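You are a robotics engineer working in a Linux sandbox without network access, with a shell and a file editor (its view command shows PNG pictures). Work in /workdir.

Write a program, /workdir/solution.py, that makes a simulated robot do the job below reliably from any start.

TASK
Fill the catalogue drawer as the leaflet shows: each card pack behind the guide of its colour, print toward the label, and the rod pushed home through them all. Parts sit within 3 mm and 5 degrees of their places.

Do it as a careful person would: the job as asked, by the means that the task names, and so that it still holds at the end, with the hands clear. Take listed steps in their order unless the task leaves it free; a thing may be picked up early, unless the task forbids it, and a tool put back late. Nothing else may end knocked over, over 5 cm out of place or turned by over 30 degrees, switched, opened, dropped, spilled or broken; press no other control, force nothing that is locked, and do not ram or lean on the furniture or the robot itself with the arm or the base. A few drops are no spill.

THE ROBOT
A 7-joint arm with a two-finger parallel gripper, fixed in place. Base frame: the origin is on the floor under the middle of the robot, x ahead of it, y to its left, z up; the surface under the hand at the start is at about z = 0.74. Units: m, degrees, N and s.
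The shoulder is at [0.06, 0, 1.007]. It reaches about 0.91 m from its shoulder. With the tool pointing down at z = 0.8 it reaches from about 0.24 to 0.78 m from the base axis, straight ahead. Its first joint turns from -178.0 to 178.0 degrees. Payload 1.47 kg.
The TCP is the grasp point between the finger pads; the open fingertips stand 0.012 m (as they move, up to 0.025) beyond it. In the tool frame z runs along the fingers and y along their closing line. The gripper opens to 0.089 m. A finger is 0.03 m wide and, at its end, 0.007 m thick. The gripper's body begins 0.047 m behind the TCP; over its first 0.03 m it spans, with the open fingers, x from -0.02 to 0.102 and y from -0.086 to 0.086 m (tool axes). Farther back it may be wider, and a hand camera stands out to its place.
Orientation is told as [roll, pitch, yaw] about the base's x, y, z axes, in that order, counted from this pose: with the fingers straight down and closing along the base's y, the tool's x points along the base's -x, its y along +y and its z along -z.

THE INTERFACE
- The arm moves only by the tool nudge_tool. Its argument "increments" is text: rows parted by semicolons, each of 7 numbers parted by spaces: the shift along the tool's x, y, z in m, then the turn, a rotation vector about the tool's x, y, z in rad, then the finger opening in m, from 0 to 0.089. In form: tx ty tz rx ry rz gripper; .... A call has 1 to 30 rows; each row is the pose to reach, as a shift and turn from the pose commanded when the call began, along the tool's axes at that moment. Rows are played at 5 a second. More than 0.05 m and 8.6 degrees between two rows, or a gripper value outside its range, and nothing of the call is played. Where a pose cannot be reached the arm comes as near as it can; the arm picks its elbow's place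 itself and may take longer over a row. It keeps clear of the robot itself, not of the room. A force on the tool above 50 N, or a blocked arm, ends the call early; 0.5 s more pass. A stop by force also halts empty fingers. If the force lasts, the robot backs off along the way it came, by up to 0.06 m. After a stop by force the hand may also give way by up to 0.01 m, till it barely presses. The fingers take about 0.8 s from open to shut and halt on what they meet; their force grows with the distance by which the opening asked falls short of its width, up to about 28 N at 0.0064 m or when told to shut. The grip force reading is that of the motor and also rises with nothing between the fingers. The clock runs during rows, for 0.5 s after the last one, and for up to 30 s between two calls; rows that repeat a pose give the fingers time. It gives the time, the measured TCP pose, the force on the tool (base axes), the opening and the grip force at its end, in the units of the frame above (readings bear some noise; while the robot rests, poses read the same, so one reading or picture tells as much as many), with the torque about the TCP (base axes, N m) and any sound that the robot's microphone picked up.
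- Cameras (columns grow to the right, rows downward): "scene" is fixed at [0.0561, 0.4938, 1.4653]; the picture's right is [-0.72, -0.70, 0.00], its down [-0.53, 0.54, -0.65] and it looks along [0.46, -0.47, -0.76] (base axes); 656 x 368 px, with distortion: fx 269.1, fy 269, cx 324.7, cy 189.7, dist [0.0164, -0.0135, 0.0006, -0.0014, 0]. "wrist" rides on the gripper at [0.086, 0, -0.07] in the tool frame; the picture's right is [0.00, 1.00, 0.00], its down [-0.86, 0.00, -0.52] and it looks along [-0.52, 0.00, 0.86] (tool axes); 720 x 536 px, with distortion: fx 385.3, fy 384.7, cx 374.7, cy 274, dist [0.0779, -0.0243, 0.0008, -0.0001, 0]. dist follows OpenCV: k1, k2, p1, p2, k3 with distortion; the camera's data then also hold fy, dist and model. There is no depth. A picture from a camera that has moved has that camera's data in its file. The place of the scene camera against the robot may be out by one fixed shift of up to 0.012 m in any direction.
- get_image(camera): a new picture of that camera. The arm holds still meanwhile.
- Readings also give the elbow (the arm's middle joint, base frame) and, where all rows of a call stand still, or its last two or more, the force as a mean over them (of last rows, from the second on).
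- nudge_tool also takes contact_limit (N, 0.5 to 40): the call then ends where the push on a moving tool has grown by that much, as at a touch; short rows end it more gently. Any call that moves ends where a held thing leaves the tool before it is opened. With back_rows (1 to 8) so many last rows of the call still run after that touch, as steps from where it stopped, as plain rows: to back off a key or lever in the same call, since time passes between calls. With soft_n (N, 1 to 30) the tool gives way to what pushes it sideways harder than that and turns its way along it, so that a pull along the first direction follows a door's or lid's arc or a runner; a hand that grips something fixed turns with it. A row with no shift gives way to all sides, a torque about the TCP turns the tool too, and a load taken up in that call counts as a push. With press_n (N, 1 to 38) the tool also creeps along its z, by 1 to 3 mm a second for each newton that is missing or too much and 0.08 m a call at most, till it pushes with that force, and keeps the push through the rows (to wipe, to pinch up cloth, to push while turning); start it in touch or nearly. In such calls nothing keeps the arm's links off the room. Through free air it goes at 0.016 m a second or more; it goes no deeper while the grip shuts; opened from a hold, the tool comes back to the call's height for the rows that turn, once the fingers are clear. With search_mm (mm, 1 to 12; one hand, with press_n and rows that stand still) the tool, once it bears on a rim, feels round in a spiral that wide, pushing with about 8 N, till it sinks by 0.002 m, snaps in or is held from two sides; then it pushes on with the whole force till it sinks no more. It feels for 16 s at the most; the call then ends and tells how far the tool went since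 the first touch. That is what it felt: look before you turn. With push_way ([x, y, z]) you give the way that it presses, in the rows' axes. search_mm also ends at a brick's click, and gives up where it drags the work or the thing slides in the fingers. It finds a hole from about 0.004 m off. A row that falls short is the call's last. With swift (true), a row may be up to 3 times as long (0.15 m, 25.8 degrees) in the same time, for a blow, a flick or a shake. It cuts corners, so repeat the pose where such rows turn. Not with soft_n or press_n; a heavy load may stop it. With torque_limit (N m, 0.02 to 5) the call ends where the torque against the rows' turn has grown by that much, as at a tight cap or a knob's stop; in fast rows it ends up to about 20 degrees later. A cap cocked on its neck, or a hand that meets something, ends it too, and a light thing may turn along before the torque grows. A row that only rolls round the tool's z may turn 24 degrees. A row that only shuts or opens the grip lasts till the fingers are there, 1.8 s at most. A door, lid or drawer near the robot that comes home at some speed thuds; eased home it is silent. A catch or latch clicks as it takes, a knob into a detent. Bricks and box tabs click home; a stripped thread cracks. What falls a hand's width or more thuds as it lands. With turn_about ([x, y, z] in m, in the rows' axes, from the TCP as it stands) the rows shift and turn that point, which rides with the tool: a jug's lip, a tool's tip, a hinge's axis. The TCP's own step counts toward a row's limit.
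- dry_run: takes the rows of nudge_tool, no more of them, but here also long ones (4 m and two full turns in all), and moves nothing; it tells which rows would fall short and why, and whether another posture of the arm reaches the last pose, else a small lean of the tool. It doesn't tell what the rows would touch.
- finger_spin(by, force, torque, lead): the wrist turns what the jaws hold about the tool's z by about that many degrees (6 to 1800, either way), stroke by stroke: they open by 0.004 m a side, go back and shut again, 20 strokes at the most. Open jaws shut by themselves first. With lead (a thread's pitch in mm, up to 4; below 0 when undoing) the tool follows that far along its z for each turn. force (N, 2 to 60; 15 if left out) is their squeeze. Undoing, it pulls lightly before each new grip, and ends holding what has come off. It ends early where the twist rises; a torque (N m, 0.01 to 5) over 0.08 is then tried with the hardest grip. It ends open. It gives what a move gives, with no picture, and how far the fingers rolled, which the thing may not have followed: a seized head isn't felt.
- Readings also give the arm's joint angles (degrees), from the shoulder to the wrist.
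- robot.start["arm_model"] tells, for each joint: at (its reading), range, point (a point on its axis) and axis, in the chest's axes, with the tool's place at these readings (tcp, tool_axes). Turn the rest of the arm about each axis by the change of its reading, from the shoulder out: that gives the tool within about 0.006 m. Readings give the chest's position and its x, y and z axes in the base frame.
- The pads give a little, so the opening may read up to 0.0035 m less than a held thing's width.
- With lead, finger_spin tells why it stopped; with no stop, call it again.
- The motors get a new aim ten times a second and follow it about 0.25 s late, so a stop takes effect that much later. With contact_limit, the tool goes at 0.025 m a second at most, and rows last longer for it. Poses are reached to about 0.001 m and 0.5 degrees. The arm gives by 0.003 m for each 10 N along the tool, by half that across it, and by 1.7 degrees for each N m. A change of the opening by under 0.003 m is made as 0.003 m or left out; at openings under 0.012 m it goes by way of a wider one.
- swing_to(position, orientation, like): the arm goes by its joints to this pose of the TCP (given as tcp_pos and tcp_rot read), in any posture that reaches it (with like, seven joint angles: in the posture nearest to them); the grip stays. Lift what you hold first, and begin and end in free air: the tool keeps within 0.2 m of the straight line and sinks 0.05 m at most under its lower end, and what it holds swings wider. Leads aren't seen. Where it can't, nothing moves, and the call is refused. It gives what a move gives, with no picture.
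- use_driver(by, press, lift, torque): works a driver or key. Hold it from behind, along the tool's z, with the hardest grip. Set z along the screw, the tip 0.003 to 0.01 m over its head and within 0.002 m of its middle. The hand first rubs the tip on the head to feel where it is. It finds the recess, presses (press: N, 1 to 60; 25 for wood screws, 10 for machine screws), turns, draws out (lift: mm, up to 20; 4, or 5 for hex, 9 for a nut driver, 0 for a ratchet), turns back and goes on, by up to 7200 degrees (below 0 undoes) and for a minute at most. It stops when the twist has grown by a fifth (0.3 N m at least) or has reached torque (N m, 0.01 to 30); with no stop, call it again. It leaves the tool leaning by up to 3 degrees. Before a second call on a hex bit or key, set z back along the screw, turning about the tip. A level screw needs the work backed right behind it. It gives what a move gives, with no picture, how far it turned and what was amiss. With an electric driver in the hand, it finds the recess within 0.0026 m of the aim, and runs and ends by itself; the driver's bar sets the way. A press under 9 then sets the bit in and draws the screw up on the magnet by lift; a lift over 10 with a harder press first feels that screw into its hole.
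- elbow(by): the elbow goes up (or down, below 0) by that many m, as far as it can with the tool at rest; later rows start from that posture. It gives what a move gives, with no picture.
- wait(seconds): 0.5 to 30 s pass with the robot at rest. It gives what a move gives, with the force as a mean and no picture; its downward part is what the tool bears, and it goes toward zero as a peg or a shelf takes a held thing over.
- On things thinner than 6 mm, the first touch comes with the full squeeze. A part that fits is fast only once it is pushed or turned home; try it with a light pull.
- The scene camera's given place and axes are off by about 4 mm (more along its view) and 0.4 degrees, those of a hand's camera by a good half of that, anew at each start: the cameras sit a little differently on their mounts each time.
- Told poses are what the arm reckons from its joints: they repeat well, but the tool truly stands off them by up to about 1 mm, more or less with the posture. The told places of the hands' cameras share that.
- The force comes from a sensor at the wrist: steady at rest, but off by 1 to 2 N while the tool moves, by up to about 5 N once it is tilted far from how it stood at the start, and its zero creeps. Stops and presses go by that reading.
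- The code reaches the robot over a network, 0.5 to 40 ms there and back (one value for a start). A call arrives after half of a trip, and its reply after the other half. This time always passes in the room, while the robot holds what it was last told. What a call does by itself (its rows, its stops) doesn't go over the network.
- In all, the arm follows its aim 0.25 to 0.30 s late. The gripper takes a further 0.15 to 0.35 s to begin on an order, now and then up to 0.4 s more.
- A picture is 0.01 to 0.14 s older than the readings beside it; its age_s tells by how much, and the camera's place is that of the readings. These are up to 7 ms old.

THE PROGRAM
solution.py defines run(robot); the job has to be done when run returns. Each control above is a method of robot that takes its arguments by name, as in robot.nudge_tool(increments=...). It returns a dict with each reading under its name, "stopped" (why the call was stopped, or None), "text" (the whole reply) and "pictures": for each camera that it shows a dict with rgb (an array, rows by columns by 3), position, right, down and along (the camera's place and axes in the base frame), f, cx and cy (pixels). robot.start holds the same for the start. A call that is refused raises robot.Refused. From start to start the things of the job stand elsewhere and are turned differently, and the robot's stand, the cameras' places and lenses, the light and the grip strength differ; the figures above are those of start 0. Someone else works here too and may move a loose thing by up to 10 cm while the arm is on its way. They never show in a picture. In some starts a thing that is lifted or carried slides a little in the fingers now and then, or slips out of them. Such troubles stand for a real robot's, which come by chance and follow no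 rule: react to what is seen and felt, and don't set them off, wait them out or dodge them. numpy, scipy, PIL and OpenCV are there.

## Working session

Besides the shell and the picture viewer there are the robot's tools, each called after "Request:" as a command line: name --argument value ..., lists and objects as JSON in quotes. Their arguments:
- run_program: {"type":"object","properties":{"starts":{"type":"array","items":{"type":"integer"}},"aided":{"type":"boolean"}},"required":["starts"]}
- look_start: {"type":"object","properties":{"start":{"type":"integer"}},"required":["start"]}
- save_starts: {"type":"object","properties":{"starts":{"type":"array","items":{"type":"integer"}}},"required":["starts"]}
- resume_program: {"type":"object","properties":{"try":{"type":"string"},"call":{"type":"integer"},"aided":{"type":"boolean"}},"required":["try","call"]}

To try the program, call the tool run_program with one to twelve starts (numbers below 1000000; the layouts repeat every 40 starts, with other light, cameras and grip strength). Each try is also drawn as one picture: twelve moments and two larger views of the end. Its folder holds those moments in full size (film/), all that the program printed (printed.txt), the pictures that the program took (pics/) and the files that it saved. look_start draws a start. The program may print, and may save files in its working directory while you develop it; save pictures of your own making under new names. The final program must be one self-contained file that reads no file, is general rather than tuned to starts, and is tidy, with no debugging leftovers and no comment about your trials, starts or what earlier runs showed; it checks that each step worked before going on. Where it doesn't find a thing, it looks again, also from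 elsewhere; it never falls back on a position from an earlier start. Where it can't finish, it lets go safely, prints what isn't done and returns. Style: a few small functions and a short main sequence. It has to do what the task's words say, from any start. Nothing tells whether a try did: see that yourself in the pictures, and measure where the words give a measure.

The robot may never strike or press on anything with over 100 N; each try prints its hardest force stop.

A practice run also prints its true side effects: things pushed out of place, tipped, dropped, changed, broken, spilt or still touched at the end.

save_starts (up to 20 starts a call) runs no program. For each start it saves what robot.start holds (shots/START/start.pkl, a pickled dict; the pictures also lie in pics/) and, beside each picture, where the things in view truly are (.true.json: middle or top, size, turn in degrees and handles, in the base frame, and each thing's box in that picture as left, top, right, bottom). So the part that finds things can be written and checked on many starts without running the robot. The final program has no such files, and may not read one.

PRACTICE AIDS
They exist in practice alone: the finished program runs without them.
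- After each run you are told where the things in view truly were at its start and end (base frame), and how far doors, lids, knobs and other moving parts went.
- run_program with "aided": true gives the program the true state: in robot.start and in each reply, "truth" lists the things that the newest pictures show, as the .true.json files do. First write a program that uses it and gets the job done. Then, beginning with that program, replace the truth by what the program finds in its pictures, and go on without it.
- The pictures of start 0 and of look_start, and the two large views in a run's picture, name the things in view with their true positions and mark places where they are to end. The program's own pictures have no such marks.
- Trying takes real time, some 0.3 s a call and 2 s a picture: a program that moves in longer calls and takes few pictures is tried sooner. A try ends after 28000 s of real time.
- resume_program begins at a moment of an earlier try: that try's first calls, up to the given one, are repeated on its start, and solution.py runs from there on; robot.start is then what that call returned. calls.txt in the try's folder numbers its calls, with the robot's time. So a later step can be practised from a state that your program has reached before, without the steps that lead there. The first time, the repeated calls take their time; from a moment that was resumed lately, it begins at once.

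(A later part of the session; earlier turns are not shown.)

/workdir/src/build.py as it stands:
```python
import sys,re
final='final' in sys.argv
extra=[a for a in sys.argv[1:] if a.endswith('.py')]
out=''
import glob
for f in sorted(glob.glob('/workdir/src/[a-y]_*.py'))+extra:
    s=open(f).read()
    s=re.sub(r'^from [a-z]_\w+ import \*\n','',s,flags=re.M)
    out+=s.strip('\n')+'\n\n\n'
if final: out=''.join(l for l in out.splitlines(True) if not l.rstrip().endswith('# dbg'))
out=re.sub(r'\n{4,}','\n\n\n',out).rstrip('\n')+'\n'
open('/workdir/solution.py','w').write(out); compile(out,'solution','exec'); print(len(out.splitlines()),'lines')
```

```bash
cd /workdir && cat src/e_parts.py src/f_rod.py src/g_room.py src/m_main.py
```

```text
from d_job import *


# ---------------------------------------------------------------- guides and packs

def place_of(name):
    """Where a part belongs, in the drawer's frame."""
    if name == 'follower':
        return pose(-126.5, 0, 14)
    colour, kind = name.split()
    return pose(SLOTS[list(TABS).index(colour)] - 16 * (kind == 'pack'), 0, 14)


def thickness_of(part):
    return 2 * part.boxes[0][1]


def slide(arm, desk, stand, shift):
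    """Slides a stand over the table, with the fingertips pressed on its top."""
    touches = (stand.pose @ fingertips(x, y, stand.boxes[0][5] + 15 * np.sin(np.radians(lean)), heading, lean)
               for lean in (0, 30, 45) for y in (0, -54, 54) for x in (0, 18, -18, 55, -55, 90, -90)
               for heading in (90, -90))
    tool = next((tool for tool in touches if clear(pose(z=3) @ tool, 0, desk.things) and
                 arm.reaches(raised(tool, CARRY), tool, pose(*shift) @ tool)), None)
    if tool is None:
        raise Failed(f'the {stand.name} is out of reach')
    log('slide', stand.name, shift, apply(inv(stand.pose) @ tool, (0, 0, 25)))  # dbg
    arm.opening = 0
    arm.travel(raised(tool, 120))
    if arm.move(pose(z=6) @ tool, step=5, contact_limit=4):
        arm.move(pose(z=-5) @ tool, step=1, contact_limit=2)
        arm.move(pose(z=-4) @ arm.aim, step=1)
        log('   press', arm.state['force'])  # dbg
        arm.move(pose(*shift) @ arm.aim, step=4)
        log('   slid', arm.state['force'])  # dbg
    arm.move(raised(arm.aim, 120), step=10)
    find_again(arm, desk, stand)


def plan_grip(arm, desk, part):
    """The best pose of the tool on a part, and how far above its place the part has to be let go; or None."""
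    thickness, top = thickness_of(part), part.boxes[0][5]
    places = part.pose, desk.drawer.pose @ place_of(part.name)
    turns = {side: max(abs(heading_of(place @ fingertips(0, 0, 0, 90 * side, 0)) - azimuth(place)) for place in places)
             for side in (1, -1)}
    options = itertools.product((1, -1), (-40, -30, -20, -15, -10, 0, 10, 15, 20, 30, 40),
                                (0, -3, 3, -20, 20, -38, 38, -44, 44, -50, 50))
    depth = 11 if 'pack' in part.name else 28

    def effort(option):
        side, lean, y = option
        return abs(lean - 4) + abs(y) / 2 + max(turns[side] - 90, 0) / 2

    for most, (side, lean, y) in itertools.product((23, 40), sorted(options, key=effort)):
        grip = fingertips(0, y, top - depth, 90 * side, lean)
        lifts = (z for z in range(most + 1) if clear(pose(z=z) @ places[1] @ grip, thickness + 6, desk.things, part))
        if clear(pose(z=most) @ places[1] @ grip, thickness + 6, desk.things, part) and \
                clear(part.pose @ grip, thickness + 14, desk.things, part) and \
                arm.reaches(*(raised(place @ grip, z) for z in (CARRY, 0) for place in places)):
            lift = next(lifts)
            log(part.name, 'grip', side, lean, y, depth, 'lift', lift, 't', arm.state['time_s'])  # dbg
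            return grip, lift
    return None


def pick(arm, desk, part):
    """Takes a part from its stand. Returns how far above its place it has to be let go."""
    for _ in range(4):
        plan = plan_grip(arm, desk, part)
        if plan is None:
            slide(arm, desk, part.carrier, apply(pose(yaw=azimuth(part.pose)), (-40, 0, 0)))
            continue
        grip, lift = plan
        arm.opening = 89.0
        arm.travel(raised(part.pose @ grip, CARRY))
        view = arm.picture()
        if not stands_still(arm, desk, part.carrier, view):
            continue
        quality = fit(part, [view], desk.things, (1.5, 1.5, 0.5, 0, 1, 1), reaches=(4, 3, 2))
        snap(part.name, arm, desk)  # dbg
        log('   part', round(quality, 2))  # dbg
        if quality < 0.4:
            raise Failed(f'the {part.name} is not in its stand')
        part.move_to(pose(*apply(part.pose, (0, 0, 60))[:2], TABLE + 6, yaw=yaw_of(part.pose)))
        arm.opening = thickness_of(part) + 14
        arm.move(raised(part.pose @ grip, 110), step=8)
        if arm.move(part.pose @ grip, step=5, contact_limit=5):
            arm.grip(0)
            log('   gripped', round(arm.width, 1), arm.state['gripper_force'], arm.state['force'])  # dbg
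            if abs(arm.width - thickness_of(part)) < 1.5:
                part.hand_over(arm)
                arm.move(pose(z=30) @ arm.aim, step=8)
                return lift
            arm.grip(thickness_of(part) + 14)
    raise Failed(f'the {part.name} could not be taken')


def hold_at(desk, part, x=0.0, y=0.0, z=0.0, tilt=0.0):
    """The tool's pose with the held part off its place, its foot at height z and tilted about its leading corner."""
    half, x = part.boxes[0][3], place_of(part.name)[0, 3] + x
    return desk.drawer.pose @ pose(x, y + half, z, -tilt) @ pose(y=-half) @ inv(part.place)


def offset(desk, part):
    """Where a part is, from its place."""
    return inv(desk.drawer.pose @ place_of(part.name)) @ part.pose


def square_up(arm, desk, part):
    """Presses the foot of the held part on the drawer's front, so that it is level and its height is known."""
    x = 117 - place_of(part.name)[0, 3]
    arm.travel(hold_at(desk, part, x, z=115))
    if not arm.move(hold_at(desk, part, x, z=80), step=1.5, contact_limit=10):
        log('   squared', offset(desk, part)[:3, 3] - (x, 0, 80), arm.state['force'])  # dbg
        part.move_to(desk.drawer.pose @ pose(117, offset(desk, part)[1, 3], 94))
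    arm.move(hold_at(desk, part, x, z=120), step=10)


def see_hold(desk, part, view):
    """Fits a held pack to a picture, in case it has slid in the fingers."""
    held, fits = part.place, []
    for y in (0, -6, 6, -12, 12):
        part.place = held @ pose(y=y)
        fits.append((fit(part, [view], desk.things, (1, 4, 2, 2, 0.5, 0.5), reaches=(12, 8, 4, 3)), part.place))
        if fits[-1][0] > 0.85:
            break
    quality, place = max(fits, key=lambda result: result[0])
    d = inv(held) @ place  # dbg
    log('   hand', len(fits), round(quality, 2), d[:3, 3], Rotation.from_matrix(d[:3, :3]).as_euler('xyz', True))  # dbg
    part.place = place if quality > 0.75 else held


def feel_hold(arm, desk, part):
    """Finds how far the held part has slid along its length, by touching the drawer's side with its corner."""
    x = -12 if 'guide' in part.name else 8
    arm.move(hold_at(desk, part, x, -18, 80, 8), step=12)
    if arm.move(hold_at(desk, part, x, -18, 55, 8), step=3, contact_limit=3) and \
            not arm.move(hold_at(desk, part, x, 12, 55, 8), step=0.8, contact_limit=1.5):
        corner = apply(offset(desk, part), (0, part.boxes[0][3], 0))[1]
        log('   felt', round(63.5 - corner, 1), arm.state['force'])  # dbg
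        part.place = part.place @ pose(y=63.3 - corner)
    arm.move(hold_at(desk, part, x, -10, 80, 8), step=8)


def lower(arm, desk, part, lift, aside):
    """Lowers the held part into its place, a guide with one corner first. Returns False if it catches."""
    def at(*where):
        return hold_at(desk, part, *where)

    def where():  # dbg
        m = offset(desk, part)  # dbg
        return m[:3, 3], Rotation.from_matrix(m[:3, :3]).as_euler('xyz', True), arm.state['force']  # dbg

    bottom = 14.5 + lift
    if 'guide' in part.name:
        arm.move(at(aside, -2.3, 73, 5), step=10)
        if not arm.move(at(aside, -2.3, 63, 5), at(0, -2, 58, 5), step=2, contact_limit=5) or \
                arm.move(at(0, 4, 58, 5), step=0.8, contact_limit=1.5):
            log('   corner FAILED', *where())  # dbg
            return False
        log('   corner', *where())  # dbg
        y = apply(offset(desk, part), (0, 67, 0))[1] - 67
        if arm.move(at(0, y + 1, 55, 4), at(0, y + 0.6, 49), step=2, contact_limit=8):
            arm.move(at(0, y + 0.3, bottom), step=5, contact_limit=8)
    elif 'pack' in part.name:
        arm.move(at(aside, 0, 112), step=10)
        arm.move(at(aside, 0, 60), at(0, 0, bottom), step=4, contact_limit=5)
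    else:
        arm.move(at(2, 0, 74), step=10)
        arm.move(at(2, 0, 45), at(0, 0, bottom), step=4, contact_limit=6)
    log('   down', *where())  # dbg
    return offset(desk, part)[2, 3] < max(lift + 3, 25)


def put(arm, desk, part, lift):
    place, misses = place_of(part.name), 0
    for _ in range(7):
        arm.travel(raised(hold_at(desk, part), CARRY))
        view = arm.picture()
        snap(part.name, arm, desk)  # dbg
        if not stands_still(arm, desk, desk.drawer, view):
            continue
        if 'pack' in part.name:
            see_hold(desk, part, view)
        elif misses:
            feel_hold(arm, desk, part)
        if lower(arm, desk, part, lift, (0, 0, 0.8, -0.8)[misses % 4]):
            arm.grip(thickness_of(part) + 6)
            part.carrier, part.place = desk.drawer, place
            arm.move(raised(arm.aim, 125), step=15)
            return
        misses += 1
        log('CAUGHT', part.name)  # dbg
        arm.picture()  # dbg
        snap('caught', arm, desk)  # dbg
        arm.move(pose(z=35) @ arm.aim, step=8)
        square_up(arm, desk, part)
    raise Failed(f'the {part.name} does not go in')


def is_seated(arm, desk, part):
    """Looks at a part from the front, where its height shows."""
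    place = place_of(part.name)
    arm.opening = 89.0
    arm.travel(pose(*45 * desk.drawer.pose[:3, 0]) @ raised(arm.aim, CARRY))
    view = arm.picture()
    stands_still(arm, desk, desk.drawer, view)
    part.place = place
    quality = fit(part, [view], desk.things, (3, 2, 3, 1, 1, 1))
    snap(part.name, arm, desk)  # dbg
    d = inv(place) @ part.place  # dbg
    log('   placed', round(quality, 2), d[:3, 3], Rotation.from_matrix(d[:3, :3]).as_euler('xyz', True))  # dbg
    seated = quality > 0.5 and apart(place, part.place) < 2.8
    part.place = place
    return seated


def press_down(arm, desk, part):
    """Presses on a part near both its ends with the shut fingers. Tells whether it is at its full depth then."""
    gaps = []
    for y in (-45, 45, -45):
        top = max(box[5] for box in part.boxes if box[2] < y < box[3])
        tools = [part.pose @ fingertips(0, y, top + 15 * np.sin(np.radians(lean)), heading, lean)
                 for lean in (0, 15, 30) for heading in (90, -90)]
        tool = next((tool for tool in tools if arm.reaches(tool, raised(tool, 150))), None)
        if tool is None:
            return False
        arm.opening = 0
        arm.travel(raised(tool, 150), 150)
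        arm.move(pose(z=-3) @ tool, step=3, contact_limit=6)
        gaps.append((arm.pose - tool)[2, 3])
    log('PRESSED', part.name, np.round(gaps, 1))  # dbg
    arm.move(raised(arm.aim, 150), step=15)
    return np.abs(gaps[1:]).max() < 2.5


def fill_in(arm, desk, part):
    """Takes a part from its stand and puts it into the drawer."""
    stand, slot = part.carrier, part.place
    for _ in range(4):
        try:
            put(arm, desk, part, pick(arm, desk, part))
        except Dropped:
            snap('dropped', arm, desk)  # dbg
            arm.picture(); arm.robot.get_image(camera='scene')  # dbg
            arm.grip(thickness_of(part) + 14)
            part.carrier, part.place = stand, slot
            continue
        if is_seated(arm, desk, part) or press_down(arm, desk, part):
            return
        break
    raise Failed(f'the {part.name} is not in its place')
from e_parts import *


# ---------------------------------------------------------------- the rod

ROLLS = (0, 15, -15, 30, -30)


def rod_place(depth):
    """The rod's pose in the drawer's frame, with its tip that deep in the hole."""
    return pose(398 - depth, 0, 24)


def rod_grip(roll, lean):
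    return pose(roll=roll) @ fingertips(-70, 0, -10, 0, lean)


def rod_push(depth, roll, lean):
    """The tool's pose in the drawer's frame, with the shut fingers at the knob."""
    return rod_place(depth) @ pose(roll=roll) @ fingertips(35.5, 0, -7, 0, np.interp(depth, (130, 240), (lean, -15)))


def aside(desk, stand, most):
    """A stand at the nearest free place that is out of the rod's way; None if there is none that near."""
    drawer = desk.drawer.pose
    way = apply(drawer, cloud(range(130, 441, 10), (-12, 0, 12), 16))
    others = [thing for thing in (desk.drawer, desk.rest, desk.rod, desk.leaflet, *desk.stands) if thing is not stand]
    for shift in sorted(range(-most, most + 1, 5), key=abs):
        moved = Thing(stand.name, stand.boxes, pose(*shift * drawer[:3, 1]) @ stand.pose)
        if not moved.meets(way, 9 if shift == 0 else 14) and (shift == 0 or not any(
                thing.meets(apply(moved.pose, outline(moved.boxes, 15)[0]), 5) for thing in others)):
            return moved
    return None


def plan_rod(arm, desk, most=0):
    """The hand's lean on the rod, and its roll about it to take it and to put it in; None if there is no way.

    The drawer is taken as filled, and the stands as empty and shifted aside by so much at most."""
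    drawer, stands = desk.drawer.pose, [aside(desk, stand, most) for stand in desk.stands]
    way = apply(drawer, cloud(range(130, 441, 10), 0, 16))
    if None in stands or desk.rest.meets(way, 21) or desk.leaflet.meets(way, 21):
        return None
    things = [Thing('drawer', desk.drawer.solid + CONTENTS, drawer), desk.rest, desk.leaflet, *stands]

    def works(*tools):
        return all(clear(tool, 20, things) for tool in tools) and arm.reaches(raised(tools[0], 130), *tools)

    for lean, roll in itertools.product((0, 20), ROLLS):
        if works(*(drawer @ rod_place(depth) @ rod_grip(roll, lean) for depth in (-25, 70, 150 - lean)),
                 drawer @ rod_push(135 - lean, roll, lean), drawer @ rod_push(272, roll, lean)):
            for first_roll in ROLLS:
                if works(desk.rod.pose @ rod_grip(first_roll, lean)):
                    return lean, first_roll, roll
    return None


def clear_the_way(arm, desk):
    """Slides aside any stand that is in the rod's way."""
    for stand in 3 * desk.stands:
        moved = aside(desk, stand, 120)
        if moved and apart(moved.pose, stand.pose) > 1:
            slide(arm, desk, stand, (moved.pose - stand.pose)[:3, 3])


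def take_rod(arm, desk):
    rod = desk.rod
    for _ in range(4):
        clear_the_way(arm, desk)
        plan = plan_rod(arm, desk)
        log('rod plan', plan, 't', arm.state['time_s'])  # dbg
        if plan is None:
            raise Failed('the rod has no free way in')
        view, = arm.look(apply(rod.pose, (-100, 0, 0)), heading_of(rod.pose @ rod_grip(0, 0)), distance=260)
        if not stands_still(arm, desk, desk.rest, view):
            continue
        quality = fit(rod, [view], desk.things, (5, 1, 0, 0, 0, 0.5))
        log('   rod', round(quality, 2), rod.place[:3, 3])  # dbg
        snap('rod', arm, desk)  # dbg
        goal = rod.pose @ rod_grip(plan[1], plan[0])
        arm.opening = 20.0
        arm.travel(raised(goal, 130), 130)
        arm.move(raised(goal, 55), step=10)
        if arm.move(goal, step=5, contact_limit=5):
            arm.grip(0)
            if abs(arm.width - 4.8) < 1.5:
                rod.hand_over(arm)
                rod.place[1] = 0, np.sign(rod.place[1, 1]), 0, 0
                arm.picture()  # dbg
                snap('rod gripped', arm, desk)  # dbg
                arm.move(pose(z=30) @ arm.aim, step=8)
                return plan
            arm.grip(20)
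    raise Failed('the rod could not be taken')


def insert_rod(arm, desk, lean, turn):
    rod = desk.rod

    def at(depth, z=0.0):
        return desk.drawer.pose @ pose(z=z) @ rod_place(depth) @ pose(roll=turn) @ inv(rod.place)

    for _ in range(3):
        arm.travel(at(130, 140))
        view = arm.picture()
        snap('rod over', arm, desk)  # dbg
        if stands_still(arm, desk, desk.drawer, view):
            break
    arm.move(at(-25, 110), step=25)
    arm.move(at(-25), step=12)
    arm.move(at(-8), step=4)
    ok = arm.move(at(20), step=2, contact_limit=4) and arm.move(at(150 - lean), step=4, contact_limit=5)
    log('   rod in', ok, apply(inv(desk.drawer.pose) @ rod.pose, (-272, 0, 0)), arm.state['force'], arm.state['ft_torque'])  # dbg
    if not ok:
        arm.picture()  # dbg
        raise Failed('the rod does not go in')
    arm.grip(16)
    rod.hand_over(desk.drawer)
    arm.move(raised(arm.aim, 70), step=10)


def push_rod(arm, desk, lean, roll):
    def at(depth):
        return desk.drawer.pose @ rod_push(depth, roll, lean)

    arm.opening = 0
    arm.move(raised(at(135 - lean), 70), step=20)
    arm.move(at(135 - lean), step=8)
    arm.move(at(150), at(240), at(266), step=4, contact_limit=8)
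    arm.move(at(275), step=1, contact_limit=4)
    depth = 433.5 - apply(inv(desk.drawer.pose) @ arm.pose, (0, 0, 25))[0]
    log('   pushed', round(depth, 1), arm.state['force'])  # dbg
    arm.aim = arm.pose
    arm.move(at(depth - 20), step=8)
    arm.move(raised(arm.aim, 130), step=20)
    if depth < 270:
        raise Failed('the rod is not home')
from f_rod import *


# ---------------------------------------------------------------- making room

def drawer_grip(arm, desk, places):
    """A pose of the tool on a side wall of the empty drawer that is within reach at each of its places; or None."""
    grips = [fingertips(22, 68.5 * side, 34, heading, lean) for lean in (0, 15, -15) for side in (1, -1)
             for heading in (0, 180)]
    grips.sort(key=lambda grip: np.hypot(*(places[0] @ grip)[:2, 3]))
    return next((grip for grip in grips if clear(places[0] @ grip, 30, desk.things, desk.drawer) and
                 arm.reaches(*(raised(place @ grip, z) for z in (0, 130) for place in places))), None)


def has_room(arm, desk, most):
    """Tells whether the drawer can be filled where it is, and the rod be put in."""
    return plan_rod(arm, desk, most) and all(
        any(arm.reaches(desk.drawer.pose @ fingertips(end, 0, CARRY, 90 * side, 10)) for side in (1, -1))
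        for end in (-126, 102))


def plan_drawer(arm, desk, home):
    """The place for the drawer, nearest to its home, that leaves room for the job; None if it has room already."""
    drawer, start = desk.drawer, desk.drawer.pose
    rim = cloud(np.linspace(-144, 126, 19), np.linspace(-78, 78, 11), (10, 32))
    moves = sorted((move for move in itertools.product(range(-40, 41, 10), range(-40, 41, 10), range(-26, 27, 2))
                    if np.hypot(*move[:2]) < 43), key=lambda move: np.hypot(*move[:2]) + 2 * abs(move[2]))

    def fits(place, most):
        drawer.move_to(place)
        free = not any(thing.meets(apply(place, rim), 6) for thing in (desk.rest, desk.rod, desk.leaflet, *desk.stands))
        good = free and has_room(arm, desk, most)
        drawer.move_to(start)
        return good

    for most in (0, 40):
        if has_room(arm, desk, most):
            return None
        for x, y, turn in moves:
            if all(fits(home @ pose(x, y + error, yaw=turn), most) for error in (3, -3)):
                log('drawer move', x, y, turn, most)  # dbg
                return home @ pose(x, y, yaw=turn)
    raise Failed('there is no room for the rod')


def make_room(arm, desk):
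    """Shifts the empty drawer a little if the rod could not go in where it stands."""
    drawer, home = desk.drawer, desk.drawer.pose
    for _ in range(5):
        goal = plan_drawer(arm, desk, home)
        if goal is None:
            return
        grip = drawer_grip(arm, desk, (drawer.pose, goal))
        if grip is None:
            break
        if not stands_still(arm, desk, drawer, *arm.look(apply(drawer.pose, (0, 0, 60)))):
            continue
        arm.opening = 30.0
        arm.travel(raised(drawer.pose @ grip, 110))
        if arm.move(drawer.pose @ grip, step=5, contact_limit=5):
            arm.grip(0)
            arm.move(pose(z=12) @ arm.aim, step=3)
            arm.move(pose(z=12) @ goal @ grip, step=6)
            arm.move(goal @ grip, step=3)
            arm.grip(30)
            drawer.move_to(goal)
        arm.move(raised(arm.aim, 110), step=15)
        find_again(arm, desk, drawer)
    raise Failed('the drawer could not be shifted')
from g_room import *


def run(robot):
    arm = Arm(robot)
    desk = find_everything(arm)
    snap('survey', arm, desk)  # dbg
    try:
        make_room(arm, desk)
        for name in ['follower'] + [f'{colour} {kind}' for colour in TABS for kind in ('guide', 'pack')]:
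            fill_in(arm, desk, desk.part(name))
        lean, first_roll, roll = take_rod(arm, desk)
        insert_rod(arm, desk, lean, roll - first_roll)
        push_rod(arm, desk, lean, roll)
        print('Done.')
    except Failed as failure:
        print('Not done:', failure)
        snap('failed', arm, desk)  # dbg
        p = arm.pose  # dbg
        arm.picture(); robot.get_image(camera='scene'); arm.look((*p[:2, 3], TABLE), distance=400)  # dbg
```

```bash
cd /workdir; cd src && python build.py && wc -l ../solution.py
```

```text
1130 lines
1130 ../solution.py
```

Request:
run_program --starts '[86,91,109,118,84,106,98,96,119,82]'

```text
start 86: the program ran to its end; ended at 432 s after 272 calls; force stops 0; side effects: none; picture: runs/018_start86/film.png
truly, at the start (base frame, m): catalogue drawer middle [0.45, 0.027, 0.787], turned -95.0 degrees; guide card middle [0.424, -0.317, 0.793], turned -72.0 degrees; card pack middle [0.577, 0.379, 0.783], turned -112.0 degrees; guide card middle [0.457, -0.42, 0.793], turned -72.0 degrees; card pack middle [0.282, 0.448, 0.783], turned -85.0 degrees; guide card middle [0.391, -0.214, 0.793], turned -72.0 degrees; card pack middle [0.297, 0.28, 0.783], turned -85.0 degrees; guide card middle [0.435, -0.352, 0.793], turned -72.0 degrees; card pack middle [0.555, 0.327, 0.783], turned -112.0 degrees; guide card middle [0.402, -0.249, 0.793], turned -72.0 degrees; card pack middle [0.292, 0.336, 0.783], turned -85.0 degrees; guide card middle [0.446, -0.386, 0.793], turned -72.0 degrees; card pack middle [0.598, 0.43, 0.783], turned -112.0 degrees; guide card middle [0.413, -0.283, 0.793], turned -72.0 degrees; card pack middle [0.287, 0.392, 0.783], turned -85.0 degrees; follower block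 middle [0.534, 0.275, 0.785], turned -112.0 degrees
truly, at the end (base frame, m): catalogue drawer middle [0.451, 0.027, 0.787], turned -75.0 degrees; guide card middle [0.424, -0.317, 0.793], turned -72.0 degrees; card pack middle [0.577, 0.379, 0.783], turned -112.0 degrees; guide card middle [0.457, -0.42, 0.793], turned -72.0 degrees; card pack middle [0.282, 0.448, 0.783], turned -85.0 degrees; guide card middle [0.391, -0.214, 0.793], turned -72.0 degrees; card pack middle [0.297, 0.28, 0.783], turned -85.0 degrees; guide card middle [0.453, 0.022, 0.801], turned -75.0 degrees; card pack middle [0.534, 0.214, 0.777], turned -104.0 degrees; guide card middle [0.444, 0.053, 0.801], turned -75.0 degrees; card pack middle [0.439, 0.067, 0.791], turned -75.0 degrees; guide card middle [0.436, 0.084, 0.801], turned -75.0 degrees; card pack middle [0.431, 0.098, 0.791], turned -75.0 degrees; guide card middle [0.428, 0.115, 0.801], turned -75.0 degrees; card pack middle [0.424, 0.129, 0.791], turned -75.0 degrees; follower block middle [0.417, 0.149, 0.793], turned -75.0 degrees
Not done: the blue pack is not in its stand

start 91: the program crashed; ended at 215 s after 150 calls; force stops 0; side effects: none; picture: runs/018_start91/film.png
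truly, at the start (base frame, m): catalogue drawer middle [0.566, -0.162, 0.787], turned -88.0 degrees; guide card middle [0.535, -0.518, 0.793], turned -71.0 degrees; card pack middle [0.623, 0.201, 0.783], turned -78.0 degrees; guide card middle [0.571, -0.62, 0.793], turned -71.0 degrees; card pack middle [0.381, 0.256, 0.783], turned -87.0 degrees; guide card middle [0.5, -0.416, 0.793], turned -71.0 degrees; card pack middle [0.391, 0.088, 0.783], turned -87.0 degrees; guide card middle [0.547, -0.552, 0.793], turned -71.0 degrees; card pack middle [0.635, 0.146, 0.783], turned -78.0 degrees; guide card middle [0.512, -0.45, 0.793], turned -71.0 degrees; card pack middle [0.387, 0.144, 0.783], turned -87.0 degrees; guide card middle [0.559, -0.586, 0.793], turned -71.0 degrees; card pack middle [0.612, 0.256, 0.783], turned -78.0 degrees; guide card middle [0.523, -0.484, 0.793], turned -71.0 degrees; card pack middle [0.384, 0.2, 0.783], turned -87.0 degrees; follower block middle [0.646, 0.091, 0.785], turned -78.0 degrees
truly, at the end (base frame, m): catalogue drawer middle [0.566, -0.162, 0.787], turned -88.0 degrees; guide card middle [0.535, -0.518, 0.793], turned -71.0 degrees; guide card middle [0.571, -0.62, 0.793], turned -71.0 degrees; card pack middle [0.381, 0.256, 0.783], turned -87.0 degrees; guide card middle [0.5, -0.416, 0.793], turned -71.0 degrees; card pack middle [0.391, 0.088, 0.783], turned -87.0 degrees; guide card middle [0.547, -0.552, 0.793], turned -71.0 degrees; card pack middle [0.635, 0.146, 0.783], turned -78.0 degrees; guide card middle [0.512, -0.45, 0.793], turned -71.0 degrees; card pack middle [0.387, 0.144, 0.783], turned -87.0 degrees; guide card middle [0.559, -0.586, 0.793], turned -71.0 degrees; guide card middle [0.523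, -0.484, 0.793], turned -71.0 degrees; card pack middle [0.384, 0.2, 0.783], turned -87.0 degrees; follower block middle [0.646, 0.091, 0.785], turned -78.0 degrees; card rod middle [0.417, -0.206, 0.77], turned -97.0 degrees; rod rest middle [0.416, -0.212, 0.757], turned -97.0 degrees
Traceback (most recent call last):
  File "solution.py", line 1116, in run
    desk = find_everything(arm)
  File "solution.py", line 630, in find_everything
    raise Failed('the things of the job were not found')
<run_path>.Failed: the things of the job were not found

start 109: the program ran to its end; ended at 434 s after 249 calls; force stops 0; side effects: cc guide5 is still touched; picture: runs/018_start109/film.png
truly, at the start (base frame, m): catalogue drawer middle [0.478, 0.0, 0.787], turned 91.0 degrees; guide card middle [0.464, -0.34, 0.793], turned -92.0 degrees; card pack middle [0.565, 0.335, 0.783], turned -101.0 degrees; guide card middle [0.461, -0.448, 0.793], turned -92.0 degrees; card pack middle [0.345, 0.42, 0.783], turned -89.0 degrees; guide card middle [0.467, -0.232, 0.793], turned -92.0 degrees; card pack middle [0.348, 0.252, 0.783], turned -89.0 degrees; guide card middle [0.463, -0.376, 0.793], turned -92.0 degrees; card pack middle [0.554, 0.281, 0.783], turned -101.0 degrees; guide card middle [0.466, -0.268, 0.793], turned -92.0 degrees; card pack middle [0.347, 0.308, 0.783], turned -89.0 degrees; guide card middle [0.462, -0.412, 0.793], turned -92.0 degrees; card pack middle [0.576, 0.39, 0.783], turned -101.0 degrees; guide card middle [0.465, -0.304, 0.793], turned -92.0 degrees; card pack middle [0.346, 0.364, 0.783], turned -89.0 degrees; follower block middle [0.543, 0.226, 0.785], turned -101.0 degrees
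truly, at the end (base frame, m): catalogue drawer middle [0.478, 0.0, 0.787], turned 91.0 degrees; guide card middle [0.464, -0.34, 0.793], turned -92.0 degrees; card pack middle [0.565, 0.335, 0.783], turned -101.0 degrees; guide card middle [0.461, -0.448, 0.793], turned -92.0 degrees; card pack middle [0.345, 0.42, 0.783], turned -89.0 degrees; guide card middle [0.467, -0.232, 0.793], turned -92.0 degrees; card pack middle [0.348, 0.252, 0.783], turned -89.0 degrees; guide card middle [0.463, -0.376, 0.793], turned -92.0 degrees; card pack middle [0.554, 0.281, 0.783], turned -101.0 degrees; guide card middle [0.466, -0.268, 0.793], turned -92.0 degrees; card pack middle [0.347, 0.308, 0.783], turned -89.0 degrees; guide card middle [0.464, 0.112, 1.019], turned 103.0 degrees; card pack middle [0.576, 0.39, 0.783], turned -101.0 degrees; guide card middle [0.48, -0.091, 0.801], turned 91.0 degrees; card pack middle [0.481, -0.106, 0.791], turned 91.0 degrees; follower block middle [0.482, -0.126, 0.793], turned 91.0 degrees
Not done: the purple guide does not go in

start 118: the program ran to its end; ended at 279 s after 180 calls; force stops 0; side effects: none; picture: runs/018_start118/film.png
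truly, at the start (base frame, m): catalogue drawer middle [0.68, 0.012, 0.787], turned -83.0 degrees; guide card middle [0.529, -0.379, 0.793], turned -88.0 degrees; card pack middle [0.73, 0.349, 0.783], turned -89.0 degrees; guide card middle [0.533, -0.487, 0.793], turned -88.0 degrees; card pack middle [0.496, 0.351, 0.783], turned -93.0 degrees; guide card middle [0.524, -0.271, 0.793], turned -88.0 degrees; card pack middle [0.487, 0.183, 0.783], turned -93.0 degrees; guide card middle [0.53, -0.415, 0.793], turned -88.0 degrees; card pack middle [0.731, 0.293, 0.783], turned -89.0 degrees; guide card middle [0.526, -0.307, 0.793], turned -88.0 degrees; card pack middle [0.49, 0.239, 0.783], turned -93.0 degrees; guide card middle [0.531, -0.451, 0.793], turned -88.0 degrees; card pack middle [0.729, 0.405, 0.783], turned -89.0 degrees; guide card middle [0.527, -0.343, 0.793], turned -88.0 degrees; card pack middle [0.493, 0.295, 0.783], turned -93.0 degrees; follower block middle [0.732, 0.237, 0.785], turned -89.0 degrees
truly, at the end (base frame, m): catalogue drawer middle [0.68, 0.012, 0.787], turned -83.0 degrees; guide card middle [0.529, -0.38, 0.793], turned -88.0 degrees; card pack middle [0.73, 0.349, 0.783], turned -89.0 degrees; guide card middle [0.533, -0.488, 0.793], turned -88.0 degrees; card pack middle [0.496, 0.351, 0.783], turned -93.0 degrees; guide card middle [0.524, -0.272, 0.793], turned -88.0 degrees; card pack middle [0.487, 0.183, 0.783], turned -93.0 degrees; guide card middle [0.53, -0.416, 0.793], turned -88.0 degrees; card pack middle [0.731, 0.293, 0.783], turned -89.0 degrees; guide card middle [0.526, -0.308, 0.793], turned -88.0 degrees; card pack middle [0.49, 0.239, 0.783], turned -93.0 degrees; guide card middle [0.673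, 0.069, 0.801], turned -83.0 degrees; card pack middle [0.671, 0.084, 0.815], turned -83.0 degrees; guide card middle [0.669, 0.102, 0.801], turned -83.0 degrees; card pack middle [0.667, 0.117, 0.791], turned -83.0 degrees; follower block middle [0.664, 0.137, 0.793], turned -83.0 degrees
Not done: the purple pack is not in its place

start 84: the program ran to its end; ended at 637 s after 389 calls; force stops 0; side effects: none; picture: runs/018_start84/film.png
truly, at the start (base frame, m): catalogue drawer middle [0.57, -0.052, 0.787], turned -102.0 degrees; guide card middle [0.449, -0.413, 0.793], turned -99.0 degrees; card pack middle [0.618, 0.29, 0.783], turned -84.0 degrees; guide card middle [0.433, -0.52, 0.793], turned -99.0 degrees; card pack middle [0.375, 0.346, 0.783], turned -85.0 degrees; guide card middle [0.466, -0.306, 0.793], turned -99.0 degrees; card pack middle [0.389, 0.179, 0.783], turned -85.0 degrees; guide card middle [0.444, -0.449, 0.793], turned -99.0 degrees; card pack middle [0.625, 0.235, 0.783], turned -84.0 degrees; guide card middle [0.46, -0.342, 0.793], turned -99.0 degrees; card pack middle [0.384, 0.235, 0.783], turned -85.0 degrees; guide card middle [0.438, -0.484, 0.793], turned -99.0 degrees; card pack middle [0.612, 0.346, 0.783], turned -84.0 degrees; guide card middle [0.455, -0.378, 0.793], turned -99.0 degrees; card pack middle [0.379, 0.29, 0.783], turned -85.0 degrees; follower block middle [0.631, 0.179, 0.785], turned -84.0 degrees
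truly, at the end (base frame, m): catalogue drawer middle [0.57, -0.052, 0.787], turned -90.0 degrees; guide card middle [0.571, -0.153, 0.801], turned -90.0 degrees; card pack middle [0.571, -0.138, 0.791], turned -90.0 degrees; guide card middle [0.571, -0.122, 0.801], turned -90.0 degrees; card pack middle [0.57, -0.106, 0.791], turned -89.0 degrees; guide card middle [0.571, -0.089, 0.801], turned -90.0 degrees; card pack middle [0.57, -0.074, 0.791], turned -90.0 degrees; guide card middle [0.57, -0.057, 0.801], turned -90.0 degrees; card pack middle [0.571, -0.042, 0.791], turned -89.0 degrees; guide card middle [0.57, -0.025, 0.801], turned -90.0 degrees; card pack middle [0.569, -0.01, 0.791], turned -89.0 degrees; guide card middle [0.57, 0.007, 0.801], turned -90.0 degrees; card pack middle [0.569, 0.022, 0.791], turned -89.0 degrees; guide card middle [0.569, 0.038, 0.801], turned -90.0 degrees; card pack middle [0.57, 0.054, 0.791], turned -89.0 degrees; follower block middle [0.569, 0.074, 0.793], turned -90.0 degrees
Done.

start 106: the program ran to its end; ended at 274 s after 148 calls; force stops 0; side effects: none; picture: runs/018_start106/film.png
truly, at the start (base frame, m): catalogue drawer middle [0.684, -0.123, 0.787], turned -88.0 degrees; guide card middle [0.602, -0.463, 0.793], turned -125.0 degrees; card pack middle [0.651, 0.24, 0.783], turned -82.0 degrees; guide card middle [0.54, -0.551, 0.793], turned -125.0 degrees; card pack middle [0.472, 0.315, 0.783], turned -90.0 degrees; guide card middle [0.663, -0.374, 0.793], turned -125.0 degrees; card pack middle [0.474, 0.147, 0.783], turned -90.0 degrees; guide card middle [0.581, -0.492, 0.793], turned -125.0 degrees; card pack middle [0.659, 0.184, 0.783], turned -82.0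 degrees; guide card middle [0.643, -0.403, 0.793], turned -125.0 degrees; card pack middle [0.473, 0.203, 0.783], turned -90.0 degrees; guide card middle [0.561, -0.522, 0.793], turned -125.0 degrees; card pack middle [0.643, 0.295, 0.783], turned -82.0 degrees; guide card middle [0.622, -0.433, 0.793], turned -125.0 degrees; card pack middle [0.473, 0.259, 0.783], turned -90.0 degrees; follower block middle [0.667, 0.129, 0.785], turned -82.0 degrees
truly, at the end (base frame, m): catalogue drawer middle [0.711, -0.058, 0.787], turned -88.0 degrees; guide card middle [0.602, -0.463, 0.793], turned -125.0 degrees; card pack middle [0.651, 0.24, 0.783], turned -82.0 degrees; guide card middle [0.54, -0.551, 0.793], turned -125.0 degrees; card pack middle [0.472, 0.315, 0.783], turned -90.0 degrees; guide card middle [0.663, -0.374, 0.793], turned -125.0 degrees; card pack middle [0.474, 0.147, 0.783], turned -90.0 degrees; guide card middle [0.581, -0.492, 0.793], turned -125.0 degrees; card pack middle [0.659, 0.184, 0.783], turned -82.0 degrees; guide card middle [0.643, -0.403, 0.793], turned -125.0 degrees; card pack middle [0.473, 0.203, 0.783], turned -90.0 degrees; guide card middle [0.561, -0.522, 0.793], turned -125.0 degrees; card pack middle [0.643, 0.295, 0.783], turned -82.0 degrees; guide card middle [0.622, -0.433, 0.793], turned -125.0 degrees; card pack middle [0.473, 0.259, 0.783], turned -90.0 degrees; follower block middle [0.717, 0.065, 0.819], turned -88.0 degrees
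Not done: the follower is not in its place

start 98: the program ran to its end; ended at 683 s after 365 calls; force stops 0; side effects: none; picture: runs/018_start98/film.png
truly, at the start (base frame, m): catalogue drawer middle [0.624, -0.064, 0.787], turned 79.0 degrees; guide card middle [0.564, -0.443, 0.793], turned -81.0 degrees; card pack middle [0.686, 0.267, 0.783], turned -98.0 degrees; guide card middle [0.58, -0.55, 0.793], turned -81.0 degrees; card pack middle [0.425, 0.323, 0.783], turned -91.0 degrees; guide card middle [0.548, -0.336, 0.793], turned -81.0 degrees; card pack middle [0.422, 0.155, 0.783], turned -91.0 degrees; guide card middle [0.569, -0.479, 0.793], turned -81.0 degrees; card pack middle [0.678, 0.211, 0.783], turned -98.0 degrees; guide card middle [0.553, -0.372, 0.793], turned -81.0 degrees; card pack middle [0.423, 0.211, 0.783], turned -91.0 degrees; guide card middle [0.574, -0.514, 0.793], turned -81.0 degrees; card pack middle [0.694, 0.322, 0.783], turned -98.0 degrees; guide card middle [0.558, -0.408, 0.793], turned -81.0 degrees; card pack middle [0.424, 0.267, 0.783], turned -91.0 degrees; follower block middle [0.67, 0.156, 0.785], turned -98.0 degrees
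truly, at the end (base frame, m): catalogue drawer middle [0.634, -0.066, 0.787], turned 55.0 degrees; guide card middle [0.561, -0.439, 0.793], turned -81.0 degrees; card pack middle [0.686, 0.267, 0.783], turned -98.0 degrees; guide card middle [0.579, -0.545, 0.793], turned -81.0 degrees; card pack middle [0.425, 0.323, 0.783], turned -91.0 degrees; guide card middle [0.656, -0.035, 0.801], turned 55.0 degrees; card pack middle [0.647, -0.048, 0.791], turned 56.0 degrees; guide card middle [0.637, -0.061, 0.801], turned 55.0 degrees; card pack middle [0.627, -0.074, 0.791], turned 54.0 degrees; guide card middle [0.618, -0.087, 0.801], turned 55.0 degrees; card pack middle [0.61, -0.101, 0.791], turned 55.0 degrees; guide card middle [0.6, -0.114, 0.801], turned 55.0 degrees; card pack middle [0.592, -0.125, 0.791], turned 55.0 degrees; guide card middle [0.581, -0.139, 0.801], turned 55.0 degrees; card pack middle [0.572, -0.153, 0.791], turned 55.0 degrees; follower block middle [0.562, -0.169, 0.793], turned 55.0 degrees
Not done: the green guide could not be taken

start 96: the program ran to its end; ended at 504 s after 277 calls; force stops 0; side effects: cc pack6 is still touched; picture: runs/018_start96/film.png
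truly, at the start (base frame, m): catalogue drawer middle [0.678, -0.093, 0.787], turned -65.0 degrees; guide card middle [0.548, -0.42, 0.793], turned -60.0 degrees; card pack middle [0.718, 0.273, 0.783], turned -108.0 degrees; guide card middle [0.602, -0.514, 0.793], turned -60.0 degrees; card pack middle [0.475, 0.297, 0.783], turned -81.0 degrees; guide card middle [0.494, -0.327, 0.793], turned -60.0 degrees; card pack middle [0.501, 0.131, 0.783], turned -81.0 degrees; guide card middle [0.566, -0.452, 0.793], turned -60.0 degrees; card pack middle [0.701, 0.22, 0.783], turned -108.0 degrees; guide card middle [0.512, -0.358, 0.793], turned -60.0 degrees; card pack middle [0.493, 0.186, 0.783], turned -81.0 degrees; guide card middle [0.584, -0.483, 0.793], turned -60.0 degrees; card pack middle [0.735, 0.327, 0.783], turned -108.0 degrees; guide card middle [0.53, -0.389, 0.793], turned -60.0 degrees; card pack middle [0.484, 0.242, 0.783], turned -81.0 degrees; follower block middle [0.683, 0.167, 0.785], turned -108.0 degrees
truly, at the end (base frame, m): catalogue drawer middle [0.677, -0.093, 0.787], turned -79.0 degrees; guide card middle [0.548, -0.421, 0.793], turned -59.0 degrees; card pack middle [0.718, 0.273, 0.783], turned -108.0 degrees; guide card middle [0.603, -0.514, 0.793], turned -59.0 degrees; card pack middle [0.475, 0.297, 0.783], turned -81.0 degrees; guide card middle [0.493, -0.327, 0.793], turned -60.0 degrees; card pack middle [0.501, 0.131, 0.783], turned -81.0 degrees; guide card middle [0.566, -0.452, 0.793], turned -59.0 degrees; card pack middle [0.701, 0.22, 0.783], turned -108.0 degrees; guide card middle [0.512, -0.359, 0.793], turned -59.0 degrees; card pack middle [0.493, 0.186, 0.783], turned -81.0 degrees; guide card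 middle [0.585, -0.483, 0.793], turned -59.0 degrees; card pack middle [0.735, 0.327, 0.783], turned -108.0 degrees; guide card middle [0.661, -0.004, 0.801], turned -79.0 degrees; card pack middle [0.707, -0.207, 0.993], turned -106.0 degrees; follower block middle [0.654, 0.031, 0.793], turned -79.0 degrees
Not done: the white pack does not go in

start 119: the program crashed; ended at 617 s after 396 calls; force stops 0; side effects: none; picture: runs/018_start119/film.png
truly, at the start (base frame, m): catalogue drawer middle [0.576, -0.043, 0.787], turned -90.0 degrees; guide card middle [0.574, -0.352, 0.793], turned -94.0 degrees; card pack middle [0.642, 0.324, 0.783], turned -82.0 degrees; guide card middle [0.568, -0.46, 0.793], turned -94.0 degrees; card pack middle [0.44, 0.389, 0.783], turned -86.0 degrees; guide card middle [0.581, -0.244, 0.793], turned -94.0 degrees; card pack middle [0.451, 0.221, 0.783], turned -86.0 degrees; guide card middle [0.572, -0.388, 0.793], turned -94.0 degrees; card pack middle [0.65, 0.268, 0.783], turned -82.0 degrees; guide card middle [0.579, -0.28, 0.793], turned -94.0 degrees; card pack middle [0.447, 0.277, 0.783], turned -86.0 degrees; guide card middle [0.57, -0.424, 0.793], turned -94.0 degrees; card pack middle [0.634, 0.379, 0.783], turned -82.0 degrees; guide card middle [0.577, -0.316, 0.793], turned -94.0 degrees; card pack middle [0.443, 0.333, 0.783], turned -86.0 degrees; follower block middle [0.658, 0.213, 0.785], turned -82.0 degrees
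truly, at the end (base frame, m): catalogue drawer middle [0.61, -0.056, 0.787], turned -67.0 degrees; guide card middle [0.65, -0.15, 0.801], turned -67.0 degrees; card pack middle [0.645, -0.138, 0.792], turned -67.0 degrees; guide card middle [0.637, -0.121, 0.801], turned -67.0 degrees; card pack middle [0.63, -0.105, 0.792], turned -67.0 degrees; guide card middle [0.624, -0.091, 0.801], turned -67.0 degrees; card pack middle [0.619, -0.078, 0.791], turned -67.0 degrees; guide card middle [0.613, -0.062, 0.801], turned -67.0 degrees; card pack middle [0.608, -0.049, 0.791], turned -67.0 degrees; guide card middle [0.6, -0.032, 0.801], turned -67.0 degrees; card pack middle [0.594, -0.02, 0.791], turned -67.0 degrees; guide card middle [0.588, -0.003, 0.801], turned -67.0 degrees; card pack middle [0.584, 0.009, 0.791], turned -67.0 degrees; guide card middle [0.575, 0.027, 0.801], turned -67.0 degrees; card pack middle [0.57, 0.039, 0.791], turned -67.0 degrees; follower block middle [0.563, 0.057, 0.793], turned -68.0 degrees
Not done: the rod does not go in
Traceback (most recent call last):
  File "solution.py", line 1123, in run
    insert_rod(arm, desk, lean, roll - first_roll)
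    ~~~~~~~~~~^^^^^^^^^^^^^^^^^^^^^^^^^^^^^^^^^^^^
  File "solution.py", line 1022, in insert_rod
    raise Failed('the rod does not go in')
<run_path>.Failed: the rod does not go in

During handling of the above exception, another exception occurred:

Traceback (most recent call last):
  File "solution.py", line 1130, in run
    arm.picture(); robot.get_image(camera='scene'); arm.look((*p[:2, 3], TABLE), distance=400)  # dbg
                                                    ~~~~~~~~^^^^^^^^^^^^^^^^^^^^^^^^^^^^^^^^^^
  File "solution.py", line 527, in look
    self.travel(camera @ inv(pose(*CAMERA)))
    ~~~~~~~~~~~^^^^^^^^^^^^^^^^^^^^^^^^^^^^^
  File "solution.py", line 498, in travel
    arrived = self.move(raised(self.aim, height), above)
  File "solution.py", line 493, in move
    return self.play([tool for start, end in legs for tool in between(start, end, step)], **options)
           ~~~~~~~~~^^^^^^^^^^^^^^^^^^^^^^^^^^^^^^^^^^^^^^^^^^^^^^^^^^^^^^^^^^^^^^^^^^^^^^^^^^^^^^^^
  File "solution.py", line 484, in play
    raise Dropped('a part slipped out of the fingers')
<run_path>.Dropped: a part slipped out of the fingers

start 82: the program ran to its end; ended at 363 s after 216 calls; force stops 0; side effects: cc guide6 is still touched; picture: runs/018_start82/film.png
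truly, at the start (base frame, m): catalogue drawer middle [0.605, 0.014, 0.787], turned -105.0 degrees; guide card middle [0.553, -0.377, 0.793], turned -67.0 degrees; card pack middle [0.671, 0.374, 0.783], turned -105.0 degrees; guide card middle [0.595, -0.476, 0.793], turned -67.0 degrees; card pack middle [0.43, 0.447, 0.783], turned -83.0 degrees; guide card middle [0.511, -0.277, 0.793], turned -67.0 degrees; card pack middle [0.45, 0.28, 0.783], turned -83.0 degrees; guide card middle [0.567, -0.41, 0.793], turned -67.0 degrees; card pack middle [0.657, 0.32, 0.783], turned -105.0 degrees; guide card middle [0.525, -0.31, 0.793], turned -67.0 degrees; card pack middle [0.443, 0.335, 0.783], turned -83.0 degrees; guide card middle [0.581, -0.443, 0.793], turned -67.0 degrees; card pack middle [0.686, 0.428, 0.783], turned -105.0 degrees; guide card middle [0.539, -0.343, 0.793], turned -67.0 degrees; card pack middle [0.437, 0.391, 0.783], turned -83.0 degrees; follower block middle [0.642, 0.266, 0.785], turned -105.0 degrees
truly, at the end (base frame, m): catalogue drawer middle [0.609, 0.014, 0.787], turned -127.0 degrees; guide card middle [0.553, -0.377, 0.793], turned -67.0 degrees; guide card middle [0.595, -0.476, 0.793], turned -67.0 degrees; card pack middle [0.43, 0.447, 0.783], turned -83.0 degrees; guide card middle [0.511, -0.277, 0.793], turned -67.0 degrees; card pack middle [0.45, 0.28, 0.783], turned -83.0 degrees; guide card middle [0.567, -0.41, 0.793], turned -67.0 degrees; card pack middle [0.657, 0.32, 0.783], turned -105.0 degrees; guide card middle [0.525, -0.311, 0.793], turned -67.0 degrees; card pack middle [0.443, 0.335, 0.783], turned -83.0 degrees; guide card middle [0.581, -0.443, 0.793], turned -67.0 degrees; guide card middle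 [0.539, -0.082, 1.01], turned -99.0 degrees; card pack middle [0.437, 0.391, 0.783], turned -83.0 degrees; follower block middle [0.684, 0.116, 0.793], turned -126.0 degrees; card rod middle [0.439, 0.067, 0.77], turned -96.0 degrees; rod rest middle [0.438, 0.061, 0.757], turned -96.0 degrees
Not done: the white guide does not go in
```

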